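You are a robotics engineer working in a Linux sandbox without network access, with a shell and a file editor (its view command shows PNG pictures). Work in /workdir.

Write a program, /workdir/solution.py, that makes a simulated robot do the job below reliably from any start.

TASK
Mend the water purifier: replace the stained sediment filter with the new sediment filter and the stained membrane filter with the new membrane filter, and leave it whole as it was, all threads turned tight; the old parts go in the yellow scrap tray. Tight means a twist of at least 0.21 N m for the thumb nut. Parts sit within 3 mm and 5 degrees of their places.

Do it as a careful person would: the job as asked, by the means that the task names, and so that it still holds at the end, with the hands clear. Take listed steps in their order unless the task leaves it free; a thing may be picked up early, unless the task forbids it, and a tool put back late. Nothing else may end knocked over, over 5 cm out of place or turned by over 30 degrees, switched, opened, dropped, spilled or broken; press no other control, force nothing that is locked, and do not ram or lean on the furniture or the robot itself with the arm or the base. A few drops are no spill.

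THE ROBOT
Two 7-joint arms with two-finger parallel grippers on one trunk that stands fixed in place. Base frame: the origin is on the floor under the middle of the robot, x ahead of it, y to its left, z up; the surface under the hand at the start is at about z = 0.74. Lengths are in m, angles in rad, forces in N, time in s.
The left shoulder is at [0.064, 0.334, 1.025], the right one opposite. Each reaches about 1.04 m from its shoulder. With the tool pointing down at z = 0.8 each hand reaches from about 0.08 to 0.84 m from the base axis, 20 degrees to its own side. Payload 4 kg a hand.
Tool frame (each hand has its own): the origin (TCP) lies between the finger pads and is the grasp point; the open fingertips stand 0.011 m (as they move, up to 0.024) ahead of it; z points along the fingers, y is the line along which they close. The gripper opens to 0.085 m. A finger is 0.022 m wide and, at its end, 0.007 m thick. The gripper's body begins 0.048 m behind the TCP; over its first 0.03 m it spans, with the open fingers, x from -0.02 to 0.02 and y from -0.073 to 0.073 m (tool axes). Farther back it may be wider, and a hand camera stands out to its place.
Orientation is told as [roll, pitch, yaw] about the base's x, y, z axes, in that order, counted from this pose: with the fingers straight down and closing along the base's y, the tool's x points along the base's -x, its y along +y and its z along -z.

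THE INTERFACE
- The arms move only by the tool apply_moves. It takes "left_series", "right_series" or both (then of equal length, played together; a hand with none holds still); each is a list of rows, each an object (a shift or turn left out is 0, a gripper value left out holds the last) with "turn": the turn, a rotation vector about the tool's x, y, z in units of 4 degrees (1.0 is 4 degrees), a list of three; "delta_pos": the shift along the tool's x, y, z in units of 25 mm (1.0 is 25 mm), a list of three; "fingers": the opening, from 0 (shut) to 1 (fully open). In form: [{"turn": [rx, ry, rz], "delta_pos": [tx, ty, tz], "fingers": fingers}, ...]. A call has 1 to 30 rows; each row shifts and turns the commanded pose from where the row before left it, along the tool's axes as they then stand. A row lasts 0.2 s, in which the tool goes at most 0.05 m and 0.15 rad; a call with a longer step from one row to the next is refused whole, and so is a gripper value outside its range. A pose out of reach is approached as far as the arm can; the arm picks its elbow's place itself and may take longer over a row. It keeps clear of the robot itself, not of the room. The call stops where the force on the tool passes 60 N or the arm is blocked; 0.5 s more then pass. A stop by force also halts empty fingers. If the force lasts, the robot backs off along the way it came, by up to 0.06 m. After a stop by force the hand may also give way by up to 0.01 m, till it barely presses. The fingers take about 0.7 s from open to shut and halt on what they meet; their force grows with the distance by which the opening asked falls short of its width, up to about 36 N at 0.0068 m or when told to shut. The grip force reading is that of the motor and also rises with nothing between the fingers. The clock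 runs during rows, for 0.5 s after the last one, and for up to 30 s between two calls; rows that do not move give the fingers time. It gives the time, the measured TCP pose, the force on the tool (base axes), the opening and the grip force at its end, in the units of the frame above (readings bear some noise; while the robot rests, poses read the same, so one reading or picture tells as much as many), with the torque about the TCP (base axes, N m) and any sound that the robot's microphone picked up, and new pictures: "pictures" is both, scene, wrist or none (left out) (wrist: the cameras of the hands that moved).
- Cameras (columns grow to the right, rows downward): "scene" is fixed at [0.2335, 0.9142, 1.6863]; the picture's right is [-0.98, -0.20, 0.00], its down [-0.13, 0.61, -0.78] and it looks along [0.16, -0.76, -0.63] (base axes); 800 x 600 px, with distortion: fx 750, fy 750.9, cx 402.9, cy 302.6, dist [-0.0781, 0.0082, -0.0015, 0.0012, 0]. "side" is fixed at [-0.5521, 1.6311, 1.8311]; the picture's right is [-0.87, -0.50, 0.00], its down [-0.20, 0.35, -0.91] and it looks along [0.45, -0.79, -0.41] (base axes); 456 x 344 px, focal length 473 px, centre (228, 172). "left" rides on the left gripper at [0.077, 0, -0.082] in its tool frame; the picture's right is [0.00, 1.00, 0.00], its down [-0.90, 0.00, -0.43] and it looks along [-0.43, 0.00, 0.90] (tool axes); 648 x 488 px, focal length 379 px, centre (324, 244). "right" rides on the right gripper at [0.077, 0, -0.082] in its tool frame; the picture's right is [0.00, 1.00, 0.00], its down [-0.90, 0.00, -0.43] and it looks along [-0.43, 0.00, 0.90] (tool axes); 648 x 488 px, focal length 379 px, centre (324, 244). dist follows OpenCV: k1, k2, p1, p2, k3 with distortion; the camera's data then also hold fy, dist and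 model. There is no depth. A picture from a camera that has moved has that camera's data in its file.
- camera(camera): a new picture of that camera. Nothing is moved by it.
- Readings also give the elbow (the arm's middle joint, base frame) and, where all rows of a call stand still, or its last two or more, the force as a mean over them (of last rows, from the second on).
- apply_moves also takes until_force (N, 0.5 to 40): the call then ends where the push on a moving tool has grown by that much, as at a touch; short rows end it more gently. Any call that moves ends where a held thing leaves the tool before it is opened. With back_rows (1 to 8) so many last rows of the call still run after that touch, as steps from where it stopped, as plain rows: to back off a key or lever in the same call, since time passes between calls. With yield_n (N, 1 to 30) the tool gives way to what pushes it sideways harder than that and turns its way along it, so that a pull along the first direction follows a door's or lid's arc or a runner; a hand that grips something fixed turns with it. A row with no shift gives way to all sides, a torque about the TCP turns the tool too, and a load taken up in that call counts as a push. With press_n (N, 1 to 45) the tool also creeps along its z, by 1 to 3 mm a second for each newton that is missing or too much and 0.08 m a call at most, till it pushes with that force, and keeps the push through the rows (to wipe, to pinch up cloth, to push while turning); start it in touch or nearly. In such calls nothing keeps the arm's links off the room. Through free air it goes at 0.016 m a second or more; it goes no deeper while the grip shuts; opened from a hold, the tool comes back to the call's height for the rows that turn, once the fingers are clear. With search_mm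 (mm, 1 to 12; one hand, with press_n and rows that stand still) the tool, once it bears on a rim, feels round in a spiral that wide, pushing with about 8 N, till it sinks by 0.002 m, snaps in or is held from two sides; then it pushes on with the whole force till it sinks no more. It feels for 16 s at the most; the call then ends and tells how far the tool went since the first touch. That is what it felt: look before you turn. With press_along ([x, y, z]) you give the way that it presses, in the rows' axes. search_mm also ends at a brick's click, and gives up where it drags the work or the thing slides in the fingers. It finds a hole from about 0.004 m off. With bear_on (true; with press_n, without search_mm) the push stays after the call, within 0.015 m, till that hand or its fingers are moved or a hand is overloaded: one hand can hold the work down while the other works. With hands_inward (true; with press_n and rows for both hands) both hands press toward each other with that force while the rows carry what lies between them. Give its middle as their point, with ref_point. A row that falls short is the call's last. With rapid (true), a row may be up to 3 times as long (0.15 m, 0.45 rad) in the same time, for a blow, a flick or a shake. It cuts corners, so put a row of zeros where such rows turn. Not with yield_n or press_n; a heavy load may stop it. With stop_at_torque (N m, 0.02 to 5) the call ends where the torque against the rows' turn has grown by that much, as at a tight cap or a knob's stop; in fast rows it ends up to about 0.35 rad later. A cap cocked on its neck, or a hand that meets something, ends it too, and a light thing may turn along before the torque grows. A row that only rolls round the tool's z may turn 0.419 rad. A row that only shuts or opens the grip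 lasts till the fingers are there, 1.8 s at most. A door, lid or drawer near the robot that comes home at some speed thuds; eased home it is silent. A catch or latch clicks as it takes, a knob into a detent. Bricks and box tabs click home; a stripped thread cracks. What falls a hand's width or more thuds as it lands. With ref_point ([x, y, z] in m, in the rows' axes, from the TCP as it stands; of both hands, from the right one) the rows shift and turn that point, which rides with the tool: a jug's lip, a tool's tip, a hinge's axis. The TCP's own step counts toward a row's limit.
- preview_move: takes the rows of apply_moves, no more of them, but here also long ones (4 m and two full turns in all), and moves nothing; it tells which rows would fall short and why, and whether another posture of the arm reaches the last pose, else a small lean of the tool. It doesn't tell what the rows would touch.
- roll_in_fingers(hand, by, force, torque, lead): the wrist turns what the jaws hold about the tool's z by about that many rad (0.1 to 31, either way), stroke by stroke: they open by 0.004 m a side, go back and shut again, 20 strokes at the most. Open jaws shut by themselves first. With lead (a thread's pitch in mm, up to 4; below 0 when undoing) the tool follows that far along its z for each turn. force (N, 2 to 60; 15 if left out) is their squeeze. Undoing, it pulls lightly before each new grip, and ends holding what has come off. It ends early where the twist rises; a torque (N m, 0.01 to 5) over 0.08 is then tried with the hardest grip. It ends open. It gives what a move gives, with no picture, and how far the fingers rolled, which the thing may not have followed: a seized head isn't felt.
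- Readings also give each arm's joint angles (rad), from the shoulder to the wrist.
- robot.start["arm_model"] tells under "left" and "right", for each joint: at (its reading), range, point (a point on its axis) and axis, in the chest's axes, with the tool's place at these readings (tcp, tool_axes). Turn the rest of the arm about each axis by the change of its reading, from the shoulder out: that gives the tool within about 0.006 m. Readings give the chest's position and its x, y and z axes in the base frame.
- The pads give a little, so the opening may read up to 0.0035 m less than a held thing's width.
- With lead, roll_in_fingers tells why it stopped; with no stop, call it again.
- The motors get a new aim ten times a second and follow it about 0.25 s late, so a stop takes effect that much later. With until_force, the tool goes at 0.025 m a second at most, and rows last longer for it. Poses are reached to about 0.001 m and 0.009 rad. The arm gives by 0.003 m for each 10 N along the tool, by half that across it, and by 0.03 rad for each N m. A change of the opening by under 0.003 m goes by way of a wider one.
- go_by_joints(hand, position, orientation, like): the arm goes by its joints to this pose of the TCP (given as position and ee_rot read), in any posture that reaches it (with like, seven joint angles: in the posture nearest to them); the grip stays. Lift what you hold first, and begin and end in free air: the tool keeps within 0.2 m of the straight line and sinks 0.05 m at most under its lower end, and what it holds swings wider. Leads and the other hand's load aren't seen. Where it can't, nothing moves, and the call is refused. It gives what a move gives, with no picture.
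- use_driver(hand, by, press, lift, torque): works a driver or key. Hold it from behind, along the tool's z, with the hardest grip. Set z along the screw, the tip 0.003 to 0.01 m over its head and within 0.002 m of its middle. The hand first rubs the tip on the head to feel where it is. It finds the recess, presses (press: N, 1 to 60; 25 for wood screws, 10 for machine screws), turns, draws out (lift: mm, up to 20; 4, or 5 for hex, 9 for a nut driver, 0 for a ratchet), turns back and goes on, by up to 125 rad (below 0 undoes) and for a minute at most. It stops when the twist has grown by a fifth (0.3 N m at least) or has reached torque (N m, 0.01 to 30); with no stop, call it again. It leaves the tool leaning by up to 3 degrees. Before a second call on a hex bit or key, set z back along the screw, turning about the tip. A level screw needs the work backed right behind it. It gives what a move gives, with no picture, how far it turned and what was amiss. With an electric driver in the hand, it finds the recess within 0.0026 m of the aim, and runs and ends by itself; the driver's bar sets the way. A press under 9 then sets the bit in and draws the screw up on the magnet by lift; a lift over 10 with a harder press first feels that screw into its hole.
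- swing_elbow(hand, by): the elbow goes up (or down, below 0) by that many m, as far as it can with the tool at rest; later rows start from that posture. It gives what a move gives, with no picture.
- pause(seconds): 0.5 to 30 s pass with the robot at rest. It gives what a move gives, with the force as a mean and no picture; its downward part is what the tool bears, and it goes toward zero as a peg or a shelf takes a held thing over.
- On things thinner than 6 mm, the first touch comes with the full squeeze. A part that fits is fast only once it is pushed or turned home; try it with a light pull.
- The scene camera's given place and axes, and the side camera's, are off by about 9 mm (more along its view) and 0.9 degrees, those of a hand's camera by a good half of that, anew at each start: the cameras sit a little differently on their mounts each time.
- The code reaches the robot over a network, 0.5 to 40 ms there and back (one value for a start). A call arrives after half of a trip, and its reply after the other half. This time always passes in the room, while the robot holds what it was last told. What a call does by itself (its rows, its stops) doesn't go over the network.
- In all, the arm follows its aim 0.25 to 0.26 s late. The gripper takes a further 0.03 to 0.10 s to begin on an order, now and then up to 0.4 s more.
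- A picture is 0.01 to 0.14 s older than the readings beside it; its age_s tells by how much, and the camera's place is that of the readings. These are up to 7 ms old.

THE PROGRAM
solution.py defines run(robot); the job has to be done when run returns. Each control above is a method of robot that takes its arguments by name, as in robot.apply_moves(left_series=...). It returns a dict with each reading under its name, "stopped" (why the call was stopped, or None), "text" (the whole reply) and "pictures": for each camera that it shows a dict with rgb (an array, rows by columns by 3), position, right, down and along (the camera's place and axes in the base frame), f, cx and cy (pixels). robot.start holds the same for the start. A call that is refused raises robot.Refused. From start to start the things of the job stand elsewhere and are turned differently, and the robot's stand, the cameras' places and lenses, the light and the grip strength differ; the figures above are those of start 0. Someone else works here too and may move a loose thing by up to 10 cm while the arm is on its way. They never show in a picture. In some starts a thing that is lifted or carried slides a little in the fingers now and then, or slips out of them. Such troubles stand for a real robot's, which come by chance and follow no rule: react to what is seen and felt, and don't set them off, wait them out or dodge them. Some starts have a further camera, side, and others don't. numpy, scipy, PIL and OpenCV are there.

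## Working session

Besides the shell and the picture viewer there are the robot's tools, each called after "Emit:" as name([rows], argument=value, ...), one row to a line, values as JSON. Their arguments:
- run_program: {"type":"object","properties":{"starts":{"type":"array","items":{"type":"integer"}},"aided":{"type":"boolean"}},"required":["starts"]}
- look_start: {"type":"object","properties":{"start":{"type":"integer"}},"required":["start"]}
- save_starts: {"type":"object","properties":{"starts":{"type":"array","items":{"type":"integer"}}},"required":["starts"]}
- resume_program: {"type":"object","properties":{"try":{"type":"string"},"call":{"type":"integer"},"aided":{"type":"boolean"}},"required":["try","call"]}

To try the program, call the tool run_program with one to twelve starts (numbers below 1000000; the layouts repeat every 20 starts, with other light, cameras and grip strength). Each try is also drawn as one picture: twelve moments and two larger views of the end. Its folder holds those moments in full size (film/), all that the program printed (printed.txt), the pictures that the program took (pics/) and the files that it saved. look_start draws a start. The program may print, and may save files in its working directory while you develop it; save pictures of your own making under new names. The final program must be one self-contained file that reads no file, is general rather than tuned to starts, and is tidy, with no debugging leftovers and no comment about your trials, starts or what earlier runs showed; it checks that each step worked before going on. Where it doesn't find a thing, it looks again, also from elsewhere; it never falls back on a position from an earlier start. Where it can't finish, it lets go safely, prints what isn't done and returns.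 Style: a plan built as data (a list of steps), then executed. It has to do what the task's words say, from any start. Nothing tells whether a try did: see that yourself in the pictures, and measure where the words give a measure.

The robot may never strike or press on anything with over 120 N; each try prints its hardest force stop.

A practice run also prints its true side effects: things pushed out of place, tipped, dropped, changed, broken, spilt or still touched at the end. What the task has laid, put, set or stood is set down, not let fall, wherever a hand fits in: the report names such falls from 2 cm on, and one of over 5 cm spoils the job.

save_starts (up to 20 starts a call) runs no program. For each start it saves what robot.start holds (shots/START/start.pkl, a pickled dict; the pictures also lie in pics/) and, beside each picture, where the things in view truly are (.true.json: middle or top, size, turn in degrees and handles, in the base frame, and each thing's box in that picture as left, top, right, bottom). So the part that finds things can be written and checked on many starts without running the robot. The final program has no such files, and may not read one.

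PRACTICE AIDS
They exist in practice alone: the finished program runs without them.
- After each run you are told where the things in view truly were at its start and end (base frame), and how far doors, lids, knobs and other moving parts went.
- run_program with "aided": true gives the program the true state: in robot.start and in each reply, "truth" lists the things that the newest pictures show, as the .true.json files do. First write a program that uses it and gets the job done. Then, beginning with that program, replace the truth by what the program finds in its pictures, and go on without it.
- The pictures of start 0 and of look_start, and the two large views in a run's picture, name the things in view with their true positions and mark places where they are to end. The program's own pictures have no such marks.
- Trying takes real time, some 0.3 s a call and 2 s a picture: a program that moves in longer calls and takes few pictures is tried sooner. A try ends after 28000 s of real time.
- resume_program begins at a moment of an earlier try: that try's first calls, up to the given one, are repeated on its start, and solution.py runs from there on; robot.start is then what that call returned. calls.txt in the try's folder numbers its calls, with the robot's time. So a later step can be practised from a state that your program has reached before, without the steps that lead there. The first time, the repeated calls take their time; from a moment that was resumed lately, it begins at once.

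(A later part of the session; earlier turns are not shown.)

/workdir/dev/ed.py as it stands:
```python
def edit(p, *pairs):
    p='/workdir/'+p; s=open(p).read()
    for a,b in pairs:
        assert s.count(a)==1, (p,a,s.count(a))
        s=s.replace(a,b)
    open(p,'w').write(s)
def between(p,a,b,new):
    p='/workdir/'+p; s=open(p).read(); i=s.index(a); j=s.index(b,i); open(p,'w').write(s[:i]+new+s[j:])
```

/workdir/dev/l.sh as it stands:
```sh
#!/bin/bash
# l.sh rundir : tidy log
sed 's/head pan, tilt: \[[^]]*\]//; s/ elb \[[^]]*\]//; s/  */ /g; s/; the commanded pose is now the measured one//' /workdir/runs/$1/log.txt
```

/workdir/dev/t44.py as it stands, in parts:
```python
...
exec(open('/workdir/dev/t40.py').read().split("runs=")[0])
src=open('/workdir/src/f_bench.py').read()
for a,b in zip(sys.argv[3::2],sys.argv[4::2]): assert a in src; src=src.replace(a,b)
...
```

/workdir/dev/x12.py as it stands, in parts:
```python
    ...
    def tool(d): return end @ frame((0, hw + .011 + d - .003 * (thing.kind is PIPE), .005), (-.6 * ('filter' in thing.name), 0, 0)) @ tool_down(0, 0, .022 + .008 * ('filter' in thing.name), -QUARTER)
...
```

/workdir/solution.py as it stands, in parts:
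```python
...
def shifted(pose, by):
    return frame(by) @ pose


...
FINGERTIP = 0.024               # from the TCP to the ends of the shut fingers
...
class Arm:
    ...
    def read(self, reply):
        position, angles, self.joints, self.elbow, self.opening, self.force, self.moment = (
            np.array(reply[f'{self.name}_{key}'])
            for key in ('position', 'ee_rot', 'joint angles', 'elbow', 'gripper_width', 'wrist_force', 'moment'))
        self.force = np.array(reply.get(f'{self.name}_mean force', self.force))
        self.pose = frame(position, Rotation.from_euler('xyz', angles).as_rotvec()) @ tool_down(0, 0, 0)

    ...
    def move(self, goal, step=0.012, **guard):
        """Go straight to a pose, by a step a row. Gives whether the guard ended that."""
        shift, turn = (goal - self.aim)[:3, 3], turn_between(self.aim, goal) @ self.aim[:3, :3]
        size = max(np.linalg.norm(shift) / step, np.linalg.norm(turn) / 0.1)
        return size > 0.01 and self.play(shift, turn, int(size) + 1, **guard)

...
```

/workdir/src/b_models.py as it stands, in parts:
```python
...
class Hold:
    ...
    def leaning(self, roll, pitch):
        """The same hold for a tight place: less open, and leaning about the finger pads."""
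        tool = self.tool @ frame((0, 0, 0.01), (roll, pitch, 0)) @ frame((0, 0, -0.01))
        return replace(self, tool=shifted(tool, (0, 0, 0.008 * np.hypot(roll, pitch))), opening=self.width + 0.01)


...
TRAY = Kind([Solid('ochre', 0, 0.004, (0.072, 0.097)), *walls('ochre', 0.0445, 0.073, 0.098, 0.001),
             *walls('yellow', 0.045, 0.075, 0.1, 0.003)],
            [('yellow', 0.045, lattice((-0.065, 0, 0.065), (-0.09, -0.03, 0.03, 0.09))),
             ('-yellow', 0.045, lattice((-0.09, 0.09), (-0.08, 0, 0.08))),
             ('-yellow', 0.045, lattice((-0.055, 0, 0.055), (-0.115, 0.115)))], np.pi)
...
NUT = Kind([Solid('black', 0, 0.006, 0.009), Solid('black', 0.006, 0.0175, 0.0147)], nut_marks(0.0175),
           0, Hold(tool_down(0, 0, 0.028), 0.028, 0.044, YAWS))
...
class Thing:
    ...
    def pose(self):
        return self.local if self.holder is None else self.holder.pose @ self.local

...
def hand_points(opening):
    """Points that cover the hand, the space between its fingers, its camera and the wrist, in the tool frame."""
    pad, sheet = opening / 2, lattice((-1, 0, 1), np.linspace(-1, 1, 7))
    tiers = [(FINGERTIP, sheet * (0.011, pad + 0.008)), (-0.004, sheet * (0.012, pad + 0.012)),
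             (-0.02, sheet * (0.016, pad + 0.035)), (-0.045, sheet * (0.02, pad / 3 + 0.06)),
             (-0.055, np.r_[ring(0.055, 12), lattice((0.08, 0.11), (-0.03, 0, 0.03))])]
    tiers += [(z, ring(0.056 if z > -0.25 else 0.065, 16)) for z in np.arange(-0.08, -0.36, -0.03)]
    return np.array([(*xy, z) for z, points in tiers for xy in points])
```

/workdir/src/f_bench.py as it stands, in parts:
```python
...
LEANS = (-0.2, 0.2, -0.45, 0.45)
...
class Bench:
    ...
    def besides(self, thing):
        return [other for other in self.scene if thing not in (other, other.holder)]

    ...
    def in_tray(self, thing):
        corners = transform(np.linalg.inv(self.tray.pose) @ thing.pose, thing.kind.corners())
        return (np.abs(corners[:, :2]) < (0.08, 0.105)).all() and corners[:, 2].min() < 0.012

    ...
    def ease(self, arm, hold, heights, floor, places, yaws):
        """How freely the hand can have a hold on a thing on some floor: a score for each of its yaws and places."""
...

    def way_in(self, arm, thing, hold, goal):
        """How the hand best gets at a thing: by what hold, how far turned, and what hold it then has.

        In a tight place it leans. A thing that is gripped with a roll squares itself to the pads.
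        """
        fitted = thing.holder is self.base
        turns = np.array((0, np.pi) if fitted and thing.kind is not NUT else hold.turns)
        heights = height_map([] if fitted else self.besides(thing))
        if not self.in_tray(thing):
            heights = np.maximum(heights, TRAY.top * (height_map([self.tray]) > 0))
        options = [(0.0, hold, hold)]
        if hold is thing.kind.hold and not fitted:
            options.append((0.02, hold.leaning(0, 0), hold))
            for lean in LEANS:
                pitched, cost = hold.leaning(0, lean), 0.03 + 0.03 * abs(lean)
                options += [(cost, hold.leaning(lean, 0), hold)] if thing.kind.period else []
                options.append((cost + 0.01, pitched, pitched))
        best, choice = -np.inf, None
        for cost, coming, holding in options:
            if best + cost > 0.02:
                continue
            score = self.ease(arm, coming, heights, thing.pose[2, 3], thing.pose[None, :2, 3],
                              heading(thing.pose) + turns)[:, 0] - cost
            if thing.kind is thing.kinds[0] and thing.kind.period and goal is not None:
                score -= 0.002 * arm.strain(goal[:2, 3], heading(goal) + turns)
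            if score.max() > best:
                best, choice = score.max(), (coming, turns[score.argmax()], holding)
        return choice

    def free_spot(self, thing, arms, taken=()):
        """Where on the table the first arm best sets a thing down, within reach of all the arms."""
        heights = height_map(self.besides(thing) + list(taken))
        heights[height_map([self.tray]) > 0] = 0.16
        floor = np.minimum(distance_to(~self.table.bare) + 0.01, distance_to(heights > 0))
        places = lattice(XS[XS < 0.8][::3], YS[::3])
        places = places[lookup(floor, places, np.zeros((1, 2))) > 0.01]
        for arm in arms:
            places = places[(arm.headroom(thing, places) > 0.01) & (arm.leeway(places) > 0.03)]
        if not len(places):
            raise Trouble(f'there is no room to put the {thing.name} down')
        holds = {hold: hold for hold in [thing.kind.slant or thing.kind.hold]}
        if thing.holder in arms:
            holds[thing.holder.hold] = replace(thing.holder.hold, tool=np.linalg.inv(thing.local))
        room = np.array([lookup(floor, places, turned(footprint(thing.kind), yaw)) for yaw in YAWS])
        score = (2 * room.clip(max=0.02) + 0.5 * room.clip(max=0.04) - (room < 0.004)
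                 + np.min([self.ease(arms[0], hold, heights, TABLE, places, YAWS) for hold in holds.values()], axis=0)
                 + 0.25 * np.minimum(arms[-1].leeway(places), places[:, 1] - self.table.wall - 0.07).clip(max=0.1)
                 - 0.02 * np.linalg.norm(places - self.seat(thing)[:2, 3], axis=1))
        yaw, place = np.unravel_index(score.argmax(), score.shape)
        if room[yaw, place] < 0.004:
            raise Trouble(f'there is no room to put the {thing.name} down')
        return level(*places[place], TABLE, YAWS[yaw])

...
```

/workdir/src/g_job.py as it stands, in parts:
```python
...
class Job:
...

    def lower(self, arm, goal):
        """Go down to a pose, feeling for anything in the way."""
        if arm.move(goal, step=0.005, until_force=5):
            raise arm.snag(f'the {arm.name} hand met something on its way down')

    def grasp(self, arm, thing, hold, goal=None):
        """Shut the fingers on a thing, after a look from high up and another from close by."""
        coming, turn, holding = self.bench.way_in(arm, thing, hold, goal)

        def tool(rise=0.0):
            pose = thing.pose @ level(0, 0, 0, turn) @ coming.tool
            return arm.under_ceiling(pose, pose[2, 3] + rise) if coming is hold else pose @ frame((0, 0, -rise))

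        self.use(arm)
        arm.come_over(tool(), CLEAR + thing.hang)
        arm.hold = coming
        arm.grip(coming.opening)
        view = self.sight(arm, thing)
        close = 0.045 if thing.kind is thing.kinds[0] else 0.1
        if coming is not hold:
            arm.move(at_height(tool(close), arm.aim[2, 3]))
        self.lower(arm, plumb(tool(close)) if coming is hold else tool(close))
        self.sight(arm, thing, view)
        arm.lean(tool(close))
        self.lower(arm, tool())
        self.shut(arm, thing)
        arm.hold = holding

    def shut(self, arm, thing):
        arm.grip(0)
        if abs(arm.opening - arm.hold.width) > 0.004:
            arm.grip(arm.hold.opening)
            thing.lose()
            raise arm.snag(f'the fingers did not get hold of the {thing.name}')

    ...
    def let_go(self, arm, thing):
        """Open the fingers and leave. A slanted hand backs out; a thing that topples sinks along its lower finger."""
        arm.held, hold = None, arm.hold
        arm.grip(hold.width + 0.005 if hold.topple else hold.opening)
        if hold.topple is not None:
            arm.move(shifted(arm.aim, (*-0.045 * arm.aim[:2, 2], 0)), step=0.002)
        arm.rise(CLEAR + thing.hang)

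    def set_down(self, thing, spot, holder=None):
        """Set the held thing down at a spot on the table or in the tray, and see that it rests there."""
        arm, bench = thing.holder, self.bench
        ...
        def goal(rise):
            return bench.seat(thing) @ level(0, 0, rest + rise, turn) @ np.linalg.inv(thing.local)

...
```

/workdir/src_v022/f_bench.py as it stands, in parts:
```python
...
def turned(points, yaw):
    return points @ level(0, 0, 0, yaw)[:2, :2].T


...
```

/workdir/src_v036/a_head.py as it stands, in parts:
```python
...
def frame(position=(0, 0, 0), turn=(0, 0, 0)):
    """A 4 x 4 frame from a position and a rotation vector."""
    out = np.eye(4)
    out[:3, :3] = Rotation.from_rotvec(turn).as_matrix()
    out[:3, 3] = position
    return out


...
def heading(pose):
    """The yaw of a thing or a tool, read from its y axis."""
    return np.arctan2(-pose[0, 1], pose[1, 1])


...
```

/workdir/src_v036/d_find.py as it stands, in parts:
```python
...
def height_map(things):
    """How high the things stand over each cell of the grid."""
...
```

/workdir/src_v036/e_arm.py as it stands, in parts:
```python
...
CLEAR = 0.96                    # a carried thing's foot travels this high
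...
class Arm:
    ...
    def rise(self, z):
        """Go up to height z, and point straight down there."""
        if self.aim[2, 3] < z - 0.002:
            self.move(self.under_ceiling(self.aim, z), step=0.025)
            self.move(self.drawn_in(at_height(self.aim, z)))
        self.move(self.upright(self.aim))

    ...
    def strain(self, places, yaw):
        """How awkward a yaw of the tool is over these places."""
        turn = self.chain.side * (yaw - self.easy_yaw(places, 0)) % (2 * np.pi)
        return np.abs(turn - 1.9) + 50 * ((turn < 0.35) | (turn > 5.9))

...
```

```bash
cd /workdir; f() { echo "== $1"; dev/l.sh $1 | grep -v "LOOK\|fit " | grep -B$2 "PRINT.*\(met\|hold\)\|WAY" | grep "FORCE\|grip\|WAY" | sed 's/until_force=5//; s/ M \[[^]]*\]//' | cut -c1-135 | head -$3; }; f 038_start7 1 16; f 038_start1 1 8; f 038_start14 1 6; f 038_start10 2 12; f 038_start5 1 12; f 038_start4 1 6; dev/l.sh 038_start5 | awk '$2>408 && $2<420' | cut -c1-150; ls runs/038_start7/pics | tail -30 | tr '\n' ' '
```

```text
== 038_start7
 62 138.6 WAY first pipe lean [-20. 0. 0.] turn 0.00
 73 157.3 r rows9  [385.3 -92.7 783.5] rot [0.201, 0.0, -2.285] F [0.1, -0.2, 0.0] w 0.023 FORCE
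 75 160.7 WAY first pipe lean [-20. 0. 0.] turn 0.00
 86 178.2 r rows9  [385.5 -92.2 783.6] rot [0.2, 0.0, -2.288] F [0.6, -0.6, 0.1] w 0.0236 FORCE
 88 181.7 WAY first pipe lean [-45. 0. 0.] turn 0.00
 99 200.0 r rows9  [383.7 -90.6 782.6] rot [0.449, 0.001, -2.29] F [-0.8, -0.2, 0.9] w 0.0237 FORCE
 106 214.0 r rows30  [388.5 -95.5 880.2] rot [0.003, 0.005, -2.288] F [-0.7, -0.2, 2.2] w 0.0406 FORCE
 107 215.7 WAY first pipe lean [-45. 0. 0.] turn 0.00
 118 234.0 r rows9  [384.5 -90.2 783.5] rot [0.452, -0.002, -2.292] F [-0.5, 0.1, 1.0] w 0.0232 FORCE
 120 237.9 WAY first pipe lean [-20. 0. 0.] turn 0.00
 131 255.6 r rows9  [385.7 -91.3 783.4] rot [0.199, 0.0, -2.286] F [0.1, -0.1, 0.7] w 0.0232 FORCE
 138 269.1 r rows30  [390. -95.1 880.9] rot [0.002, -0.001, -2.284] F [-1.1, 0.0, -0.4] w 0.0405 FORCE
 139 270.6 WAY first pipe lean [-45. 0. 0.] turn 0.00
 150 289.8 r rows9  [384.6 -90.5 777.5] rot [0.454, -0.002, -2.286] F [-1.9, 1.9, 0.2] w 0.0232 FORCE
== 038_start1
 62 134.0 WAY first pipe lean [-20. 0. 0.] turn 0.00
 73 153.2 r rows9  [463.4 -15.3 783.5] rot [0.203, -0.001, -2.726] F [-0.2, -1.1, 1.2] w 0.0233 FORCE
 75 156.7 WAY first pipe lean [-45. 0. 0.] turn 0.00
 86 175.8 r rows9  [463.3 -13.7 777.8] rot [0.45, 0.0, -2.723] F [-0.1, 1.7, 0.5] w 0.0233 FORCE
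 88 179.6 WAY first pipe lean [-20. 0. 0.] turn 0.00
 99 197.3 r rows9  [464. -17.1 788.3] rot [0.204, 0.002, -2.728] F [-0.9, 0.6, 2.0] w 0.0233 FORCE
 106 210.9 r rows30  [465.6 -21.7 881.7] rot [0.005, -0.002, -2.737] F [-0.7, -0.4, 0.6] w 0.0404 FORCE
 107 212.4 WAY first pipe lean [-45. 0. 0.] turn 0.00
== 038_start14
 62 144.2 WAY first pipe lean [0. 0. 0.] turn 0.00
 73 161.5 r rows10  [ 545.7 -384.9 803.2] rot [-0.002, 0.002, -1.868] F [-0.8, 0.5, 0.6] w 0.0234 FORCE
 74 163.8 WAY first pipe lean [20. 0. 0.] turn 0.00
 144 288.6 WAY second pipe lean [20. 0. 0.] turn 0.00
== 038_start10
 62 130.1 WAY second pipe lean [-45. 0. 0.] turn 0.00
 64 137.2 r grip [ 699.5 -415.4 990.1] rot [-0.003, -0.002, 3.138] F [0.2, 0.4, 0.0] w 0.0234
 66 138.2 WAY second pipe lean [-45. 0. 0.] turn 0.00
 78 158.8 r grip [ 699.6 -462.1 774.1] rot [0.449, 0.002, 3.131] F [0.2, 0.3, 0.5] w 0.0183
 79 159.7 r grip [ 699.6 -462.1 774.2] rot [0.449, 0.002, 3.131] F [-0.8, -0.2, 0.4] w 0.0242
 90 184.2 WAY second pipe lean [-45. 0. 0.] turn 0.00
 102 217.0 r grip [ 699. -465. 774.2] rot [0.452, -0.001, 3.134] F [0.7, 0.4, -0.5] w 0.0185
 103 217.9 r grip [ 699.1 -465. 774.3] rot [0.452, -0.001, 3.134] F [-0.2, 0.3, 0.6] w 0.0242
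 114 242.5 WAY second pipe lean [-45. 0. 0.] turn 0.00
 126 273.8 r grip [ 700.3 -464.8 773.6] rot [0.452, -0.002, 3.126] F [0.1, -0.1, 0.2] w 0.0181
 127 274.7 r grip [ 700.3 -464.8 773.6] rot [0.452, -0.002, 3.126] F [0.7, 0.0, 0.0] w 0.0238
 138 299.2 WAY second pipe lean [-45. 0. 0.] turn 0.00
== 038_start5
 161 318.9 r rows6  [432.7 31. 821.5] rot [0.0, -0.001, -0.38] F [-0.7, 0.3, 0.9] w 0.0439 FORCE
 162 321.0 WAY second nut lean [ 0. -20. 0.] turn 1.05
 205 401.4 WAY second nut lean [ 0. -45. 0.] turn 6.02
== 038_start4
 61 133.3 WAY first pipe lean [0. 0. 0.] turn 0.00
 72 151.4 r rows9  [ 606.8 -461.2 803. ] rot [0.002, 0.002, -1.442] F [-0.2, -1.2, 0.7] w 0.0235 FORCE
 73 153.6 WAY first pipe lean [-20. 0. 0.] turn 3.14
 134 299.7 r rows17  [393.1 -21.5 800.4] rot [0.0, 0.004, -0.264] F [-0.2, -0.8, 0.3] w 0.0503 FORCE
 135 301.8 WAY second pipe lean [20. 0. 0.] turn 3.14
 210 408.8 r rows5 [ 678.4 -439.7 987.3] rot [0.002, -0.448, -1.571] F [0.0, 0.5, 0.0] M [0.01, -0.02, 0.02] w 0.038
 211 415.3 r rows30 until_force=5 [ 678.6 -441.4 840.9] rot [0.002, -0.448, -1.571] F [-0.8, -0.4, 0.0] M [-0.01, -0.04, 0.01] w 0.038
 212 417.8 r rows6 until_force=5 [ 678.1 -440. 812.3] rot [0.002, -0.448, -1.571] F [0.1, -0.5, -0.4] M [-0.01, -0.03, 0.02] w 0.038
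 214 418.9 LOOK right 
 214 418.9 fit second nut sup 0.02 moved [-1. 1.5 0. ] at [ 677.4 -462.3 740. ] -75.1 err [-43.6 -55.3 -0.3] 0.0 tilt 0
 214 418.9 fit second nut sup 0.36 moved [ 0.2 -1.4 -0. ] at [ 715.2 -401.4 740. ] -75.1 err [-5.8 5.6 -0.3] 0.0 tilt 0
 214 418.9 fit second nut sup 0.11 moved [-1.8 -5. 0. ] at [ 593.2 -405. 740. ] -75.1 err [-127.8 2. -0.2] 0.0 tilt 0
 214 418.9 fit second nut sup 0.16 moved [2.3 3.2 0. ] at [ 726.3 -414.8 740. ] -75.1 err [ 5.3 -7.8 -0.2] 0.0 tilt 0
 214 418.9 fit second nut sup 0.02 moved [ 1.5 10.1 0. ] at [ 716.5 -461.9 740. ] -75.1 err [ -4.5 -54.9 -0.2] 0.0 tilt 0
 214 418.9 PRINT push: the second nut is not where it was
080_right.json 080_right.png 084_right.json 084_right.png 091_right.json 091_right.png 100_right.json 100_right.png 106_right.json 106_right.png 115_right.json 115_right.png 121_right.json 121_right.png 130_right.json 130_right.png 137_right.json 137_right.png 143_right.json 143_right.png 151_right.json 151_right.png 157_right.json 157_right.png 166_right.json 166_right.png 173_right.json 173_right.png 178_right.json 178_right.png 
```

```bash
cd /workdir; python3 - <<'E'
exec(open('dev/ed.py').read())
edit('src/b_models.py', ("(FINGERTIP, sheet * (0.011, pad + 0.008)), (-0.004, sheet * (0.012, pad + 0.012)),", "(FINGERTIP, sheet * (0.011, pad + 0.011)), (-0.004, sheet * (0.012, pad + 0.014)),"),
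("opening=self.width + 0.01)", "opening=self.width + 0.007 + 0.007 * abs(roll))"),
("""        return replace(self, tool=shifted(tool, (0, 0, 0.008 * np.hypot(roll, pitch))), opening""", """        return replace(self, tool=shifted(tool, (0, 0, 0.008 * np.hypot(roll, pitch))),
                       opening"""))
edit('src/g_job.py', ('''    def lower(self, arm, goal):
        """Go down to a pose, feeling for anything in the way."""
        if arm.move(goal, step=0.005, until_force=5):
''', '''    def lower(self, arm, goal, within=0.0):
        """Go down to a pose, or to within some height over it, feeling for anything in the way."""
        if arm.move(goal, step=0.005, until_force=5) and (arm.pose - goal)[2, 3] > within:
'''), ("        self.lower(arm, tool())\n", "        self.lower(arm, tool(), within=0.014 * (coming is not hold))\n"),
("if abs(arm.opening - arm.hold.width) > 0.004:", "if not -0.004 < arm.opening - arm.hold.width < 0.004 + 0.005 * abs(arm.pose[2, 1]):"))
E
dev/build.sh dev; cat dev/x12.py >> solution.py; awk 'length>120' src/*.py
```

```text
1698 solution.py
```

Emit:
run_program(starts=[7,10,1,6], aided=true)

```text
start 7: the program ran to its end; ended at 446 s after 235 calls; force stops 0; side effects: none; picture: runs/039_start7/film.png
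truly, at the start (base frame, m): purifier base middle [0.479, -0.105, 0.829], turned -131.0 degrees; sediment filter middle [0.467, 0.116, 0.816], turned 9.0 degrees; carbon filter middle [0.504, -0.076, 0.846], turned -131.0 degrees; membrane filter middle [0.507, 0.203, 0.816], turned -37.0 degrees; polishing filter middle [0.405, -0.191, 0.846], turned -131.0 degrees; clamp plate middle [0.479, -0.105, 0.912], turned -131.0 degrees; link pipe middle [0.528, -0.047, 0.923], turned -131.0 degrees; link pipe middle [0.429, -0.163, 0.923], turned -131.0 degrees; thumb nut middle [0.583, 0.016, 0.914], turned -131.0 degrees; thumb nut middle [0.375, -0.226, 0.914], turned -131.0 degrees; stained sediment filter middle [0.553, -0.018, 0.846], turned -131.0 degrees; stained membrane filter middle [0.454, -0.134, 0.846], turned -131.0 degrees; scrap top [0.425, -0.392, 0.744], turned -92.0 degrees; purifier leaflet middle [0.788, 0.084, 0.873], turned -87.0 degrees; black can cover middle [0.55, 0.305, 0.762], turned -90.0 degrees; yellow scrap tray middle [0.425, -0.392, 0.762], turned -92.0 degrees
truly, at the end (base frame, m): purifier base middle [0.479, -0.105, 0.829], turned -131.0 degrees; sediment filter middle [0.467, 0.116, 0.816], turned 9.0 degrees; carbon filter middle [0.504, -0.076, 0.846], turned -131.0 degrees; membrane filter middle [0.507, 0.203, 0.816], turned -37.0 degrees; polishing filter middle [0.405, -0.192, 0.846], turned -131.0 degrees; clamp plate middle [0.479, -0.105, 0.912], turned -131.0 degrees; link pipe middle [0.529, -0.047, 0.923], turned -131.0 degrees; link pipe middle [0.429, -0.163, 0.923], turned -131.0 degrees; thumb nut middle [0.583, 0.016, 0.914], turned -131.0 degrees; thumb nut middle [0.375, -0.226, 0.914], turned -131.0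 degrees; stained sediment filter middle [0.553, -0.018, 0.846], turned -131.0 degrees; stained membrane filter middle [0.454, -0.134, 0.846], turned -131.0 degrees; scrap top [0.425, -0.392, 0.744], turned -92.0 degrees; orange gas can middle [0.41, 0.425, 0.805], turned -90.0 degrees; green battery middle [0.355, 0.36, 0.765], turned -90.0 degrees; pot support middle [0.333, 0.535, 0.764], turned 0.0 degrees
133 on purpose: pushed first pipe
140 put_in: the first pipe is not where it was
259 on purpose: pushed second pipe
266 put_in: the second pipe is not where it was
360 put_in: the second pipe does not sit in its place
446 The purifier is mended.

start 10: the program ran to its end; ended at 558 s after 276 calls; force stops 1, the hardest at 60 N; side effects: wp base is still touched; picture: runs/039_start10/film.png
truly, at the start (base frame, m): purifier base middle [0.528, -0.059, 0.829], turned -123.0 degrees; sediment filter middle [0.373, 0.222, 0.816], turned -87.0 degrees; carbon filter middle [0.549, -0.027, 0.846], turned -123.0 degrees; membrane filter middle [0.333, -0.123, 0.816], turned -177.0 degrees; polishing filter middle [0.465, -0.154, 0.846], turned -123.0 degrees; clamp plate middle [0.528, -0.059, 0.912], turned -123.0 degrees; link pipe middle [0.57, 0.004, 0.923], turned -123.0 degrees; link pipe middle [0.486, -0.123, 0.923], turned -123.0 degrees; thumb nut middle [0.616, 0.074, 0.914], turned -123.0 degrees; thumb nut middle [0.44, -0.193, 0.914], turned -123.0 degrees; stained sediment filter middle [0.591, 0.036, 0.846], turned -123.0 degrees; stained membrane filter middle [0.507, -0.091, 0.846], turned -123.0 degrees; scrap top [0.487, -0.363, 0.744], turned -84.0 degrees; blue lock grip middle [0.425, 0.29, 0.752], turned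 -90.0 degrees; yellow spark button middle [0.33, 0.295, 0.753], turned -90.0 degrees; black can cover middle [0.55, 0.305, 0.762], turned -90.0 degrees
truly, at the end (base frame, m): purifier base middle [0.528, -0.059, 0.829], turned -123.0 degrees; sediment filter middle [0.373, 0.222, 0.816], turned -87.0 degrees; carbon filter middle [0.549, -0.028, 0.846], turned -123.0 degrees; membrane filter middle [0.333, -0.123, 0.816], turned -177.0 degrees; polishing filter middle [0.465, -0.154, 0.846], turned -123.0 degrees; clamp plate middle [0.528, -0.059, 0.912], turned -123.0 degrees; link pipe middle [0.473, -0.022, 0.755], turned -123.0 degrees; link pipe middle [0.486, -0.123, 0.923], turned -124.0 degrees; thumb nut middle [0.616, 0.074, 0.914], turned -123.0 degrees; stained sediment filter middle [0.591, 0.036, 0.846], turned -123.0 degrees; stained membrane filter middle [0.507, -0.091, 0.846], turned -123.0 degrees; blue lock grip middle [0.425, 0.29, 0.752], turned -90.0 degrees; black can cover middle [0.55, 0.305, 0.762], turned -90.0 degrees; purifier leaflet middle [0.811, -0.013, 0.873], turned -86.0 degrees; yellow spark button middle [0.33, 0.295, 0.753], turned -90.0 degrees; yellow scrap tray middle [0.487, -0.363, 0.762], turned -84.0 degrees
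132 on purpose: pushed second pipe
140 put_in: the second pipe is not where it was
252 put_in: the second pipe does not go into its place
401 on purpose: pushed first pipe
409 put_in: the first pipe is not where it was
428 put_in: the right hand met something on its way down
442 put_in: the right hand met something on its way down
461 put_in: the right hand met something on its way down
486 put_in: the fingers did not get hold of the first pipe
536 put_in: the right hand met something on its way down
558 put_in: the right hand met something on its way down

start 1: the program ran to its end; ended at 398 s after 203 calls; force stops 0; side effects: none; picture: runs/039_start1/film.png
truly, at the start (base frame, m): purifier base middle [0.518, -0.078, 0.829], turned -156.0 degrees; sediment filter middle [0.366, 0.105, 0.816], turned 93.0 degrees; carbon filter middle [0.552, -0.063, 0.846], turned -156.0 degrees; membrane filter middle [0.513, 0.149, 0.816], turned -25.0 degrees; polishing filter middle [0.414, -0.124, 0.846], turned -156.0 degrees; clamp plate middle [0.518, -0.078, 0.912], turned -156.0 degrees; link pipe middle [0.587, -0.047, 0.923], turned -156.0 degrees; link pipe middle [0.448, -0.109, 0.923], turned -156.0 degrees; thumb nut middle [0.664, -0.013, 0.914], turned -156.0 degrees; thumb nut middle [0.371, -0.143, 0.914], turned -156.0 degrees; stained sediment filter middle [0.622, -0.032, 0.846], turned -156.0 degrees; stained membrane filter middle [0.483, -0.093, 0.846], turned -156.0 degrees; scrap top [0.489, -0.3, 0.744], turned -85.0 degrees; yellow scrap tray middle [0.489, -0.3, 0.762], turned -85.0 degrees
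truly, at the end (base frame, m): purifier base middle [0.518, -0.078, 0.829], turned -156.0 degrees; sediment filter middle [0.366, 0.105, 0.816], turned 93.0 degrees; carbon filter middle [0.552, -0.063, 0.846], turned -156.0 degrees; membrane filter middle [0.513, 0.149, 0.816], turned -25.0 degrees; polishing filter middle [0.414, -0.124, 0.846], turned -156.0 degrees; clamp plate middle [0.518, -0.078, 0.912], turned -156.0 degrees; link pipe middle [0.587, -0.047, 0.923], turned -156.0 degrees; link pipe middle [0.449, -0.109, 0.923], turned -156.0 degrees; thumb nut middle [0.664, -0.013, 0.914], turned -156.0 degrees; thumb nut middle [0.371, -0.143, 0.914], turned -156.0 degrees; stained sediment filter middle [0.622, -0.032, 0.846], turned -156.0 degrees; stained membrane filter middle [0.483, -0.093, 0.846], turned -156.0 degrees; scrap top [0.489, -0.3, 0.744], turned -85.0 degrees; orange gas can middle [0.46, 0.425, 0.805], turned -90.0 degrees; green battery middle [0.405, 0.36, 0.765], turned -90.0 degrees; gas knob middle [0.365, 0.425, 0.749], turned -20.0 degrees
8 survey: go_by_joints was refused: it found no way there; nothing moved
127 on purpose: pushed first pipe
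135 put_in: the first pipe is not where it was
218 push: the second pipe slipped out of the fingers
323 on purpose: pushed second pipe
330 put_in: the second pipe is not where it was
398 The purifier is mended.

start 6: the program ran to its end; ended at 437 s after 202 calls; force stops 0; side effects: wp plate is still touched; picture: runs/039_start6/film.png
truly, at the start (base frame, m): purifier base middle [0.57, -0.176, 0.829], turned -58.0 degrees; sediment filter middle [0.365, -0.027, 0.816], turned -127.0 degrees; carbon filter middle [0.549, -0.144, 0.846], turned -58.0 degrees; membrane filter middle [0.599, 0.056, 0.816], turned -176.0 degrees; polishing filter middle [0.63, -0.272, 0.846], turned -58.0 degrees; clamp plate middle [0.57, -0.176, 0.912], turned -58.0 degrees; link pipe middle [0.529, -0.112, 0.923], turned -58.0 degrees; link pipe middle [0.61, -0.24, 0.923], turned -58.0 degrees; thumb nut middle [0.484, -0.041, 0.914], turned -58.0 degrees; thumb nut middle [0.655, -0.311, 0.914], turned -58.0 degrees; stained sediment filter middle [0.509, -0.08, 0.846], turned -58.0 degrees; stained membrane filter middle [0.59, -0.208, 0.846], turned -58.0 degrees; scrap top [0.535, -0.459, 0.744], turned -96.0 degrees; black can cover middle [0.6, 0.205, 0.762], turned -90.0 degrees; blue lock grip middle [0.475, 0.19, 0.752], turned -90.0 degrees; yellow spark button middle [0.38, 0.195, 0.753], turned -90.0 degrees
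truly, at the end (base frame, m): purifier base middle [0.57, -0.176, 0.829], turned -58.0 degrees; sediment filter middle [0.365, -0.027, 0.816], turned -127.0 degrees; carbon filter middle [0.549, -0.144, 0.846], turned -58.0 degrees; membrane filter middle [0.599, 0.056, 0.816], turned -176.0 degrees; polishing filter middle [0.63, -0.272, 0.846], turned -58.0 degrees; clamp plate middle [0.57, -0.176, 0.912], turned -58.0 degrees; link pipe middle [0.613, -0.118, 0.755], turned -58.0 degrees; link pipe middle [0.61, -0.24, 0.923], turned -58.0 degrees; thumb nut middle [0.484, -0.041, 0.914], turned -58.0 degrees; thumb nut middle [0.655, -0.311, 0.914], turned -58.0 degrees; stained sediment filter middle [0.509, -0.08, 0.846], turned -58.0 degrees; stained membrane filter middle [0.59, -0.208, 0.846], turned -58.0 degrees; scrap top [0.535, -0.459, 0.744], turned -96.0 degrees; purifier leaflet middle [0.839, -0.12, 0.873], turned -87.0 degrees; black can cover middle [0.6, 0.205, 0.762], turned -90.0 degrees; yellow scrap tray middle [0.535, -0.459, 0.762], turned -96.0 degrees
128 on purpose: pushed second pipe
135 put_in: the second pipe is not where it was
263 on purpose: pushed first pipe
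270 put_in: the first pipe is not where it was
289 put_in: the right hand met something on its way down
319 put_in: the right hand met something on its way down
341 put_in: the right hand met something on its way down
362 put_in: the right hand met something on its way down
390 put_in: the right hand met something on its way down
414 put_in: the right hand met something on its way down
437 put_in: the right hand met something on its way down
```

```bash
cd /workdir; f() { echo "== $1"; dev/l.sh $1 | awk -v a=$2 -v b=$3 '$2>a && $2<b' | grep -v "fit \|LOOK right $" | sed 's/until_force/uf/; s/ M \[[^]]*\]//' | cut -c1-${4:-140}; }; f 039_start7 283 362;  f 039_start10 158 180; dev/l.sh 039_start10 | grep -i -B6 -A3 "60 N\|passed\|force on" | cut -c1-260
```

```text
== 039_start7
 143 285.1 r rows9 uf=5 [ 699.6 -460.8 773.6] rot [0.45, -0.003, 3.138] F [-0.2, -0.2, 0.7] w 0.0233
 144 286.0 r grip [ 699.6 -460.8 774.5] rot [0.45, -0.003, 3.138] F [0.3, 0.7, 0.1] w 0.0191
 145 287.9 r rows7 uf=12 [ 699.6 -460.3 804.2] rot [0.45, -0.003, 3.138] F [-0.3, 0.5, -0.2] w 0.0191
 146 290.0 r rows8 [ 699.4 -461.2 991.4] rot [0.45, -0.004, 3.136] F [0.8, 0.4, 0.5] w 0.0191
 147 291.5 r rows5 [ 699.3 -420.1 992.7] rot [-0.002, 0.0, 3.138] F [0.8, -0.5, 0.4] w 0.0191
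 148 294.3 r joints [ 541.7 -272. 991.5] rot [0.003, 0.003, -2.834] F [0.1, 0.9, 0.1] w 0.0191
 149 296.5 r joints [ 383.3 -123.9 990.5] rot [-0.005, 0.002, -2.281] F [0.7, -0.1, -0.3] w 0.0191
 151 297.5 LOOK right held second pipe err [ 2.6 -3. 0.5] 0.2 tilt 29
 152 299.0 r joints [ 429.7 -162.3 990.4] rot [0.002, 0.0, -2.283] F [0.5, 0.0, -0.3] w 0.0191
 153 299.7 r rows1 uf=5 [ 429.8 -162.5 990.2] rot [0.002, 0.0, -2.283] F [0.2, -0.4, -0.6] w 0.0191
 155 300.7 LOOK right held second pipe err [ 2.9 -2.5 1.3] 0.2 tilt 29
 156 303.1 r rows1 [ 429.8 -162.5 990.2] rot [0.002, 0.0, -2.283] F [0.0, -0.9, -0.9] w 0.0191
 157 309.1 r rows30 uf=2 [ 429. -162.2 958.9] rot [0.002, 0.0, -2.283] F [0.1, 0.8, 0.3] w 0.0191 FORCE
 158 311.6 r rows10 press_n=2 [ 428.6 -161.4 958.5] rot [-0.002, 0.0, -2.283] F [-1.1, 2.1, 1.3] w 0.0191
 160 313.3 r rows1 [ 428.1 -162.4 959. ] rot [0.002, 0.002, -2.285] F [-0.8, 1.4, 1.3] w 0.0191
 161 314.3 r rows22 uf=2 [ 428.6 -162. 959. ] rot [0.002, 0.0, -2.283] F [-0.3, 0.8, 0.0] w 0.0191 FORCE
 162 317.8 r rows15 press_n=2 [ 428.7 -159.8 956.4] rot [-0.004, 0.002, -2.281] F [-1.5, 4.4, 2.2] w 0.0191
 164 319.6 r rows1 [ 428.3 -159.9 956.3] rot [-0.002, 0.004, -2.283] F [-1.0, 2.7, 1.8] w 0.0191
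 165 320.9 r rows20 uf=2 [ 428. -159.4 954.8] rot [-0.005, 0.005, -2.283] F [-0.2, 3.3, 1.8] w 0.0191 FORCE
 166 325.5 r rows20 press_n=2 [ 428.5 -158.1 952.7] rot [-0.007, 0.005, -2.283] F [-0.7, 5.9, 3.3] w 0.0191
 168 327.2 r rows1 [ 428.2 -158.2 952.7] rot [-0.005, 0.003, -2.283] F [-1.0, 2.0, 1.0] w 0.0191
 169 328.4 r rows17 uf=2 [ 427.6 -157.8 951.3] rot [-0.005, 0.002, -2.281] F [-1.1, 3.0, 0.0] w 0.0191 FORCE
 170 333.9 r rows25 press_n=2 [ 428.5 -156.1 948.5] rot [-0.007, 0.005, -2.281] F [0.4, 6.8, 1.8] w 0.0191
 172 335.6 r rows1 [ 427.6 -156.5 948.7] rot [-0.007, 0.003, -2.281] F [-3.0, 4.6, 2.6] w 0.0191
 173 336.6 r rows14 uf=2 [ 427.6 -156.4 948.7] rot [-0.005, 0.002, -2.281] F [-0.7, 3.0, 0.9] w 0.0191 FORCE
 174 339.1 r rows10 press_n=2 [ 428.4 -156.4 948.9] rot [-0.007, 0.002, -2.281] F [-1.8, 5.2, 2.6] w 0.0191
 176 340.8 r rows1 [ 428.3 -156.4 948.9] rot [-0.005, 0.002, -2.281] F [-1.6, 2.9, 2.3] w 0.0191
 177 342.2 r rows14 uf=2 [ 428.3 -155.9 947.8] rot [-0.007, 0.003, -2.281] F [-1.0, 2.4, 0.1] w 0.0191 FORCE
 178 345.7 r rows15 press_n=2 [ 428.8 -155.6 947.7] rot [-0.002, 0.007, -2.281] F [-0.8, 4.5, 0.7] w 0.0185
 180 347.4 r rows1 [ 428.5 -155.7 947.6] rot [-0.002, 0.007, -2.281] F [-1.8, 4.5, 1.5] w 0.0185
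 181 348.7 r rows13 uf=2 [ 428.3 -155.8 947.6] rot [-0.005, 0.007, -2.281] F [0.1, 2.7, 0.6] w 0.0185 FORCE
 182 350.7 r rows9 uf=8 [ 428.2 -153.7 944. ] rot [-0.002, 0.004, -2.279] F [-0.6, 0.8, 0.5] w 0.0185 FORCE
 183 351.6 r grip [ 428.3 -154.1 943.9] rot [-0.002, 0.004, -2.279] F [0.0, -0.2, 0.5] w 0.0401
 184 352.5 r rows2 [ 429.3 -154.8 990.7] rot [0.0, 0.005, -2.279] F [0.1, 0.5, 0.3] w 0.0401
 185 353.6 r grip [ 429.9 -154. 989.7] rot [0.0, 0.005, -2.279] F [0.1, -0.7, 0.4] w 0.0002
 186 354.3 r rows1 [ 430.9 -158.3 989.9] rot [0.0, 0.005, -2.279] F [-1.2, 0.1, -0.7] w 0.0002
 187 355.0 r rows1 [ 430.1 -159.4 981. ] rot [0.0, 0.004, -2.279] F [-0.1, -0.2, 0.1] w 0.0002
 188 358.9 r rows17 uf=3 [ 430.1 -159.4 956.8] rot [0.0, 0.004, -2.279] F [0.2, 0.4, 0.7] w 0.0002
 189 359.8 r rows2 [ 429.2 -158.5 992. ] rot [0.0, 0.007, -2.279] F [-1.1, -1.5, 0.1] w 0.0002
 189 359.8 PRINT put_in: the second pipe does not sit in its place
 190 360.9 r grip [ 429.8 -158.8 991.6] rot [0.0, 0.007, -2.277] F [-0.5, 0.6, 0.2] w 0.0405
== 039_start10
 77 159.6 r rows10 uf=5 [ 699. -462.3 773.9] rot [0.447, -0.002, 3.138] F [-0.1, -1.3, -0.1] w 0.0236
 78 160.5 r grip [ 699.4 -463.5 773.9] rot [0.447, -0.002, 3.138] F [0.0, 0.6, 0.5] w 0.0181
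 79 162.4 r rows7 uf=12 [ 699.3 -463.4 803.9] rot [0.447, -0.002, 3.138] F [0.8, 0.2, -1.0] w 0.0181
 80 164.6 r rows8 [ 699.1 -464.2 991.3] rot [0.445, -0.002, 3.136] F [0.1, -0.7, -0.6] w 0.0181
 81 166.8 r rows5 [ 700.4 -419.6 991.3] rot [0.0, 0.004, 3.14] F [0.3, 0.2, 0.5] w 0.0181
 82 170.2 r joints [ 567.8 -254.3 990.3] rot [0.0, -0.002, -2.753] F [0.1, -0.7, -0.4] w 0.0181
 83 172.0 r joints [435.1 -89.4 990. ] rot [0.0, 0.004, -2.154] F [-0.1, 0.3, -1.0] w 0.0181
 85 173.1 LOOK right held second pipe err [ 2.6 -2.6 1.7] -0.5 tilt 27
 86 174.7 r joints [ 486. -122.4 989.9] rot [0.0, 0.002, -2.156] F [0.0, -0.3, -0.5] w 0.0181
 87 175.4 r rows1 uf=5 [ 485.8 -122.3 990.3] rot [0.0, 0.004, -2.156] F [1.2, -0.1, -1.1] w 0.0181
 89 176.5 LOOK right held second pipe err [ 1.9 -2.2 1.9] -0.5 tilt 26
 241 479.9 r rows6 until_force=5 [451.9 -8.6 814.4] rot [0.449, 0.0, -2.161] F [-0.9, 0.3, 1.2] M [0.04, -0.01, -0.04] w 0.0234
 243 480.9 LOOK right 
 243 480.9 fit first pipe sup 0.64 moved [ 0.2 -1.7 -0. ] at [471.3 -22.5 740. ] -123.8 err [-0.7 0.5 -0.5] 0.2 tilt 0
 243 480.9 fit first pipe sup 0.62 moved [ 0. 0. -0.] at [471.3 -22.5 740. ] -123.7 err [-0.7 0.5 -0.5] 0.3 tilt 0
 244 481.9 r rows1 [452.4 -9.8 814.3] rot [0.449, 0.0, -2.161] F [0.4, 0.2, 0.6] M [0.02, 0.0, 0.05] w 0.0234
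 245 484.1 r rows9 until_force=5 [463.8 -17.4 785.7] rot [0.449, 0.0, -2.161] F [0.1, -0.4, 0.5] M [-0.02, -0.03, 0.0] w 0.0234 FORCE
 246 485.2 r grip [462.1 -14.2 792.1] rot [0.45, 0.004, -2.157] F [-0.8, 0.5, 1.1] M [0.01, 0.01, 0.0] w 0.0 stopped in row 1 (right hand): the force on the tool passed its limit at 60 N (the readings are from after the
 247 486.3 r grip [462.9 -14.3 793.3] rot [0.449, 0.003, -2.157] F [0.3, -1.0, 2.9] M [-0.01, 0.01, 0.01] w 0.0247
 247 486.3 PRINT put_in: the fingers did not get hold of the first pipe
 248 488.6 r rows9 [462.7 -15.4 998.4] rot [0.449, 0.005, -2.157] F [-0.1, 0.3, 0.4] M [-0.01, 0.04, -0.01] w 0.0238
```

```bash
cd /workdir; python3 - <<'E'
exec(open('dev/ed.py').read())
between('src/f_bench.py', "    def way_in(", "    def free_spot(", '''    def way_in(self, arm, thing, hold, goal):
        """How the hand best comes to a hold on a thing: as it is or, in a tight place, leaning; and how far turned."""
        fitted = thing.holder is self.base
        turns = np.array((0, np.pi) if fitted and thing.kind is not NUT else hold.turns)
        heights = height_map([] if fitted else self.besides(thing))
        if not self.in_tray(thing):
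            heights = np.maximum(heights, TRAY.top * (height_map([self.tray]) > 0))
        options = [(0.0, hold)]
        if hold is thing.kind.hold and not fitted:
            options.append((0.02, hold.leaning(0, 0)))
            options += [(0.03 + 0.03 * abs(lean), hold.leaning(lean, 0)) for lean in LEANS if thing.kind.period]
            options += [(0.04 + 0.03 * abs(lean), hold.leaning(0, lean)) for lean in LEANS]
        best, choice = -np.inf, None
        for cost, option in options:
            if best + cost > 0.02:
                continue
            score = self.ease(arm, option, heights, thing.pose[2, 3], thing.pose[None, :2, 3],
                              heading(thing.pose) + turns)[:, 0] - cost
            if thing.kind is thing.kinds[0] and thing.kind.period and goal is not None:
                score -= 0.002 * arm.strain(goal[:2, 3], heading(goal) + turns)
            if score.max() > best:
                best, choice = score.max(), (option, turns[score.argmax()])
        return choice

''')
edit('src/g_job.py', ("coming, turn, holding = ", "coming, turn = "),
("within=0.014 * (coming is not hold))", "within=0.013 * (coming is not hold and tool()[2, 2] < -0.95))"),
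("        arm.hold = holding\n", """        if abs(arm.pose[2, 0]) < 0.1 and arm.opening < hold.width + 0.0015:
            arm.hold = hold                 # the thing has squared itself to the pads
"""),
("""step=0.002)
        arm.rise(CLEAR + thing.hang)
""", """step=0.002)
        elif arm.aim[2, 2] > -0.99:
            arm.move(arm.aim @ frame((0, 0, -0.03)))
        arm.rise(CLEAR + thing.hang)
"""))
E
cat dev/x9.py | head -60; for r in runs/02[3-9]* runs/03[01]*; do echo "$r: $(grep -c . $r/printed.txt) $(tail -1 $r/printed.txt | cut -c1-90)"; done
```

```text
_done = set()
def tip(self, thing, key, axis, angle):
    if key in _done: return
    arm = thing.holder
    if arm not in self.arms:
        if thing.kind.hold.topple is not None: return
        arm = self.arm_at(thing, thing.pose); self.pick_up(arm, thing, thing.kind.hold)
    mid = frame((0, 0, 0.015)); inv = np.linalg.inv
    opts = [thing.local @ mid @ frame(turn=s * angle * np.eye(3)[axis]) @ inv(mid) for s in (1, -1)]
    thing.local = min(opts, key=lambda l: (inv(l) @ thing.local @ thing.kind.body)[2, 2])
    arm.hold = replace(arm.hold, topple=0.0, opening=arm.hold.width + 0.015)
    _done.add(key)
    try: self.set_down(thing, self.bench.free_spot(thing, [arm]))
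    except Trouble as e: print('in tip:', e)
    if arm.held: raise _Quit()
    thing.lose(); raise Trouble('tipped on purpose')
WHICH = {(0.518, -0.078): 'A', (0.52, -0.16): 'A', (0.479, -0.105): 'A', (0.444, -0.081): 'A', (0.42, -0.062): 'B', (0.413, -0.071): 'B', (0.506, -0.091): 'B', (0.513, -0.142): 'C', (0.463, -0.13): 'C', (0.57, -0.176): 'D', (0.528, -0.059): 'D'}
def shift(self, thing, dx, dy):
    if (thing.name, dx) in _done: return
    _done.add((thing.name, dx)); thing.local = shifted(thing.local, (dx, dy, 0)); print('on purpose: belief shifted', thing.name)
PLANS = dict(
    A=[(tip, 'first pipe', 1, 0, 0.9), (Job.lay_aside, 'first pipe'), (tip, 'second pipe', 2, 0, 0.9), (tip, 'second pipe', 3, 0, 1.05), (Job.lay_aside, 'second pipe')],
    B=[(Job.unscrew, 'second nut'), (tip, 'second nut', 4, 1, 1.05), (Job.lay_aside, 'second nut'), (tip, 'second nut', 5, 1, 1.05), (tip, 'second nut', 6, 1, 1.05), (Job.lay_aside, 'second nut')],
    C=PLAN[1:7] + [(tip, 'clamp plate', 7, 0, 1.1), (Job.lay_aside, 'clamp plate')],
    D=[(shift, 'purifier', 0.05, -0.07), (Job.lay_aside, 'first pipe'), (shift, 'purifier', -0.06, 0.05), (Job.put_in, 'first pipe'),
       (shift, 'scrap tray', 0.07, 0.05), (Job.scrap, 'new sediment filter'), (shift, 'new membrane filter', -0.05, 0.06), (Job.scrap, 'new membrane filter')])
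_runx = run
def run(robot):
    global PLAN
    c = [x for x in robot.start['truth'] if x['name'] == 'purifier base'][0]['centre'][:2]
    PLAN = [(Job.survey,)] + PLANS[WHICH[min(WHICH, key=lambda k: np.hypot(*np.subtract(k, c)))]] + [(Job.withdraw,)]
    _runx(robot)
MAXN = 520
_printx = print
def print(*a):
    log('PRINT', *a); _b.print('%.0f' % _S['t'], *a); _S['bad'] = _S.get('bad', 0) + ('purpose' not in a[0])
    if _S['bad'] > 5: raise _Quit()
runs/023_start25: 3 1437 The purifier is mended.
runs/023_start27: 1 1524 The purifier is mended.
runs/024_start22: 9 183 Not done: drop new sediment filter 1 0.02 (0, 0.5, 0); drop first pipe 2 0.08 (0.8, 0,
runs/024_start28: 9 802 Not done: drop new sediment filter 1 0.02 (0, 0.5, 0); drop first pipe 2 0.08 (0.8, 0,
runs/024_start33: 9 669 Not done: drop new sediment filter 1 0.02 (0, 0.5, 0); drop first pipe 2 0.08 (0.8, 0,
runs/025_start22: 10 1453 Not done: drop first pipe 2 0.08 (0.8, 0, 0); unscrew first nut; drop first nut 3 0.1
runs/025_start28: 9 790 The purifier is mended.
runs/025_start33: 12 878 Not done: drop first nut 3 0.15 (0, 0.7, 0); withdraw
runs/026_start1: 5 762 The purifier is mended.
runs/026_start10: 2 732 The purifier is mended.
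runs/026_start14: 2 704 The purifier is mended.
runs/026_start15: 1 703 The purifier is mended.
runs/026_start16: 1 713 The purifier is mended.
runs/026_start19: 1 659 The purifier is mended.
runs/026_start4: 1 636 The purifier is mended.
runs/026_start7: 1 706 The purifier is mended.
runs/027_start43: 1 1393 The purifier is mended.
runs/027_start46: 11 1337 Not done: put_in second pipe; put_in first pipe; withdraw
runs/027_start54: 1 1375 The purifier is mended.
runs/027_start55: 1 1370 The purifier is mended.
runs/027_start56: 12 816 Not done: put_in clamp plate; screw_on second nut; screw_on first nut; tighten first n
runs/027_start58: 2 1462 The purifier is mended.
runs/027_start59: 1 1383 The purifier is mended.
runs/027_start60: 2 1648 The purifier is mended.
runs/028_start0: 1 240 probe: the purifier is nowhere to be seen
runs/029_start0: 22 201 The purifier is mended.
runs/030_start1: 15 172 lay_aside: the right arm fell short
runs/030_start14: 12 2293 Not done: lay_aside first pipe; tip second pipe 2 0 0.9; tip second pipe 3 0 1.05; la
runs/030_start4: 15 197 Not done: lay_aside first pipe; tip second pipe 2 0 0.9; tip second pipe 3 0 1.05; lay
runs/030_start7: 12 5848 Not done: lay_aside first pipe; tip second pipe 2 0 0.9; tip second pipe 3 0 1.05; la
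runs/031_start1: 7 409 lay_aside: the right hand met something on its way down
runs/031_start10: 9 319 The purifier is mended.
runs/031_start13: 8 1193 The purifier is mended.
runs/031_start14: 7 694 lay_aside: the first pipe is not where it was set down
runs/031_start15: 1 578 in tip: stopped in row 9 (right hand): the arm was blocked (forearm on something outsi
runs/031_start2: 1 289 in tip: the right arm fell short
runs/031_start3: 3 618 The purifier is mended.
runs/031_start4: 3 1384 lay_aside: the first pipe does not stand up
runs/031_start6: 10 535 scrap: the new membrane filter is not where it was
runs/031_start7: 5 791 lay_aside: the first pipe is not where it was set down
runs/031_start9: 6 543 The purifier is mended.
```

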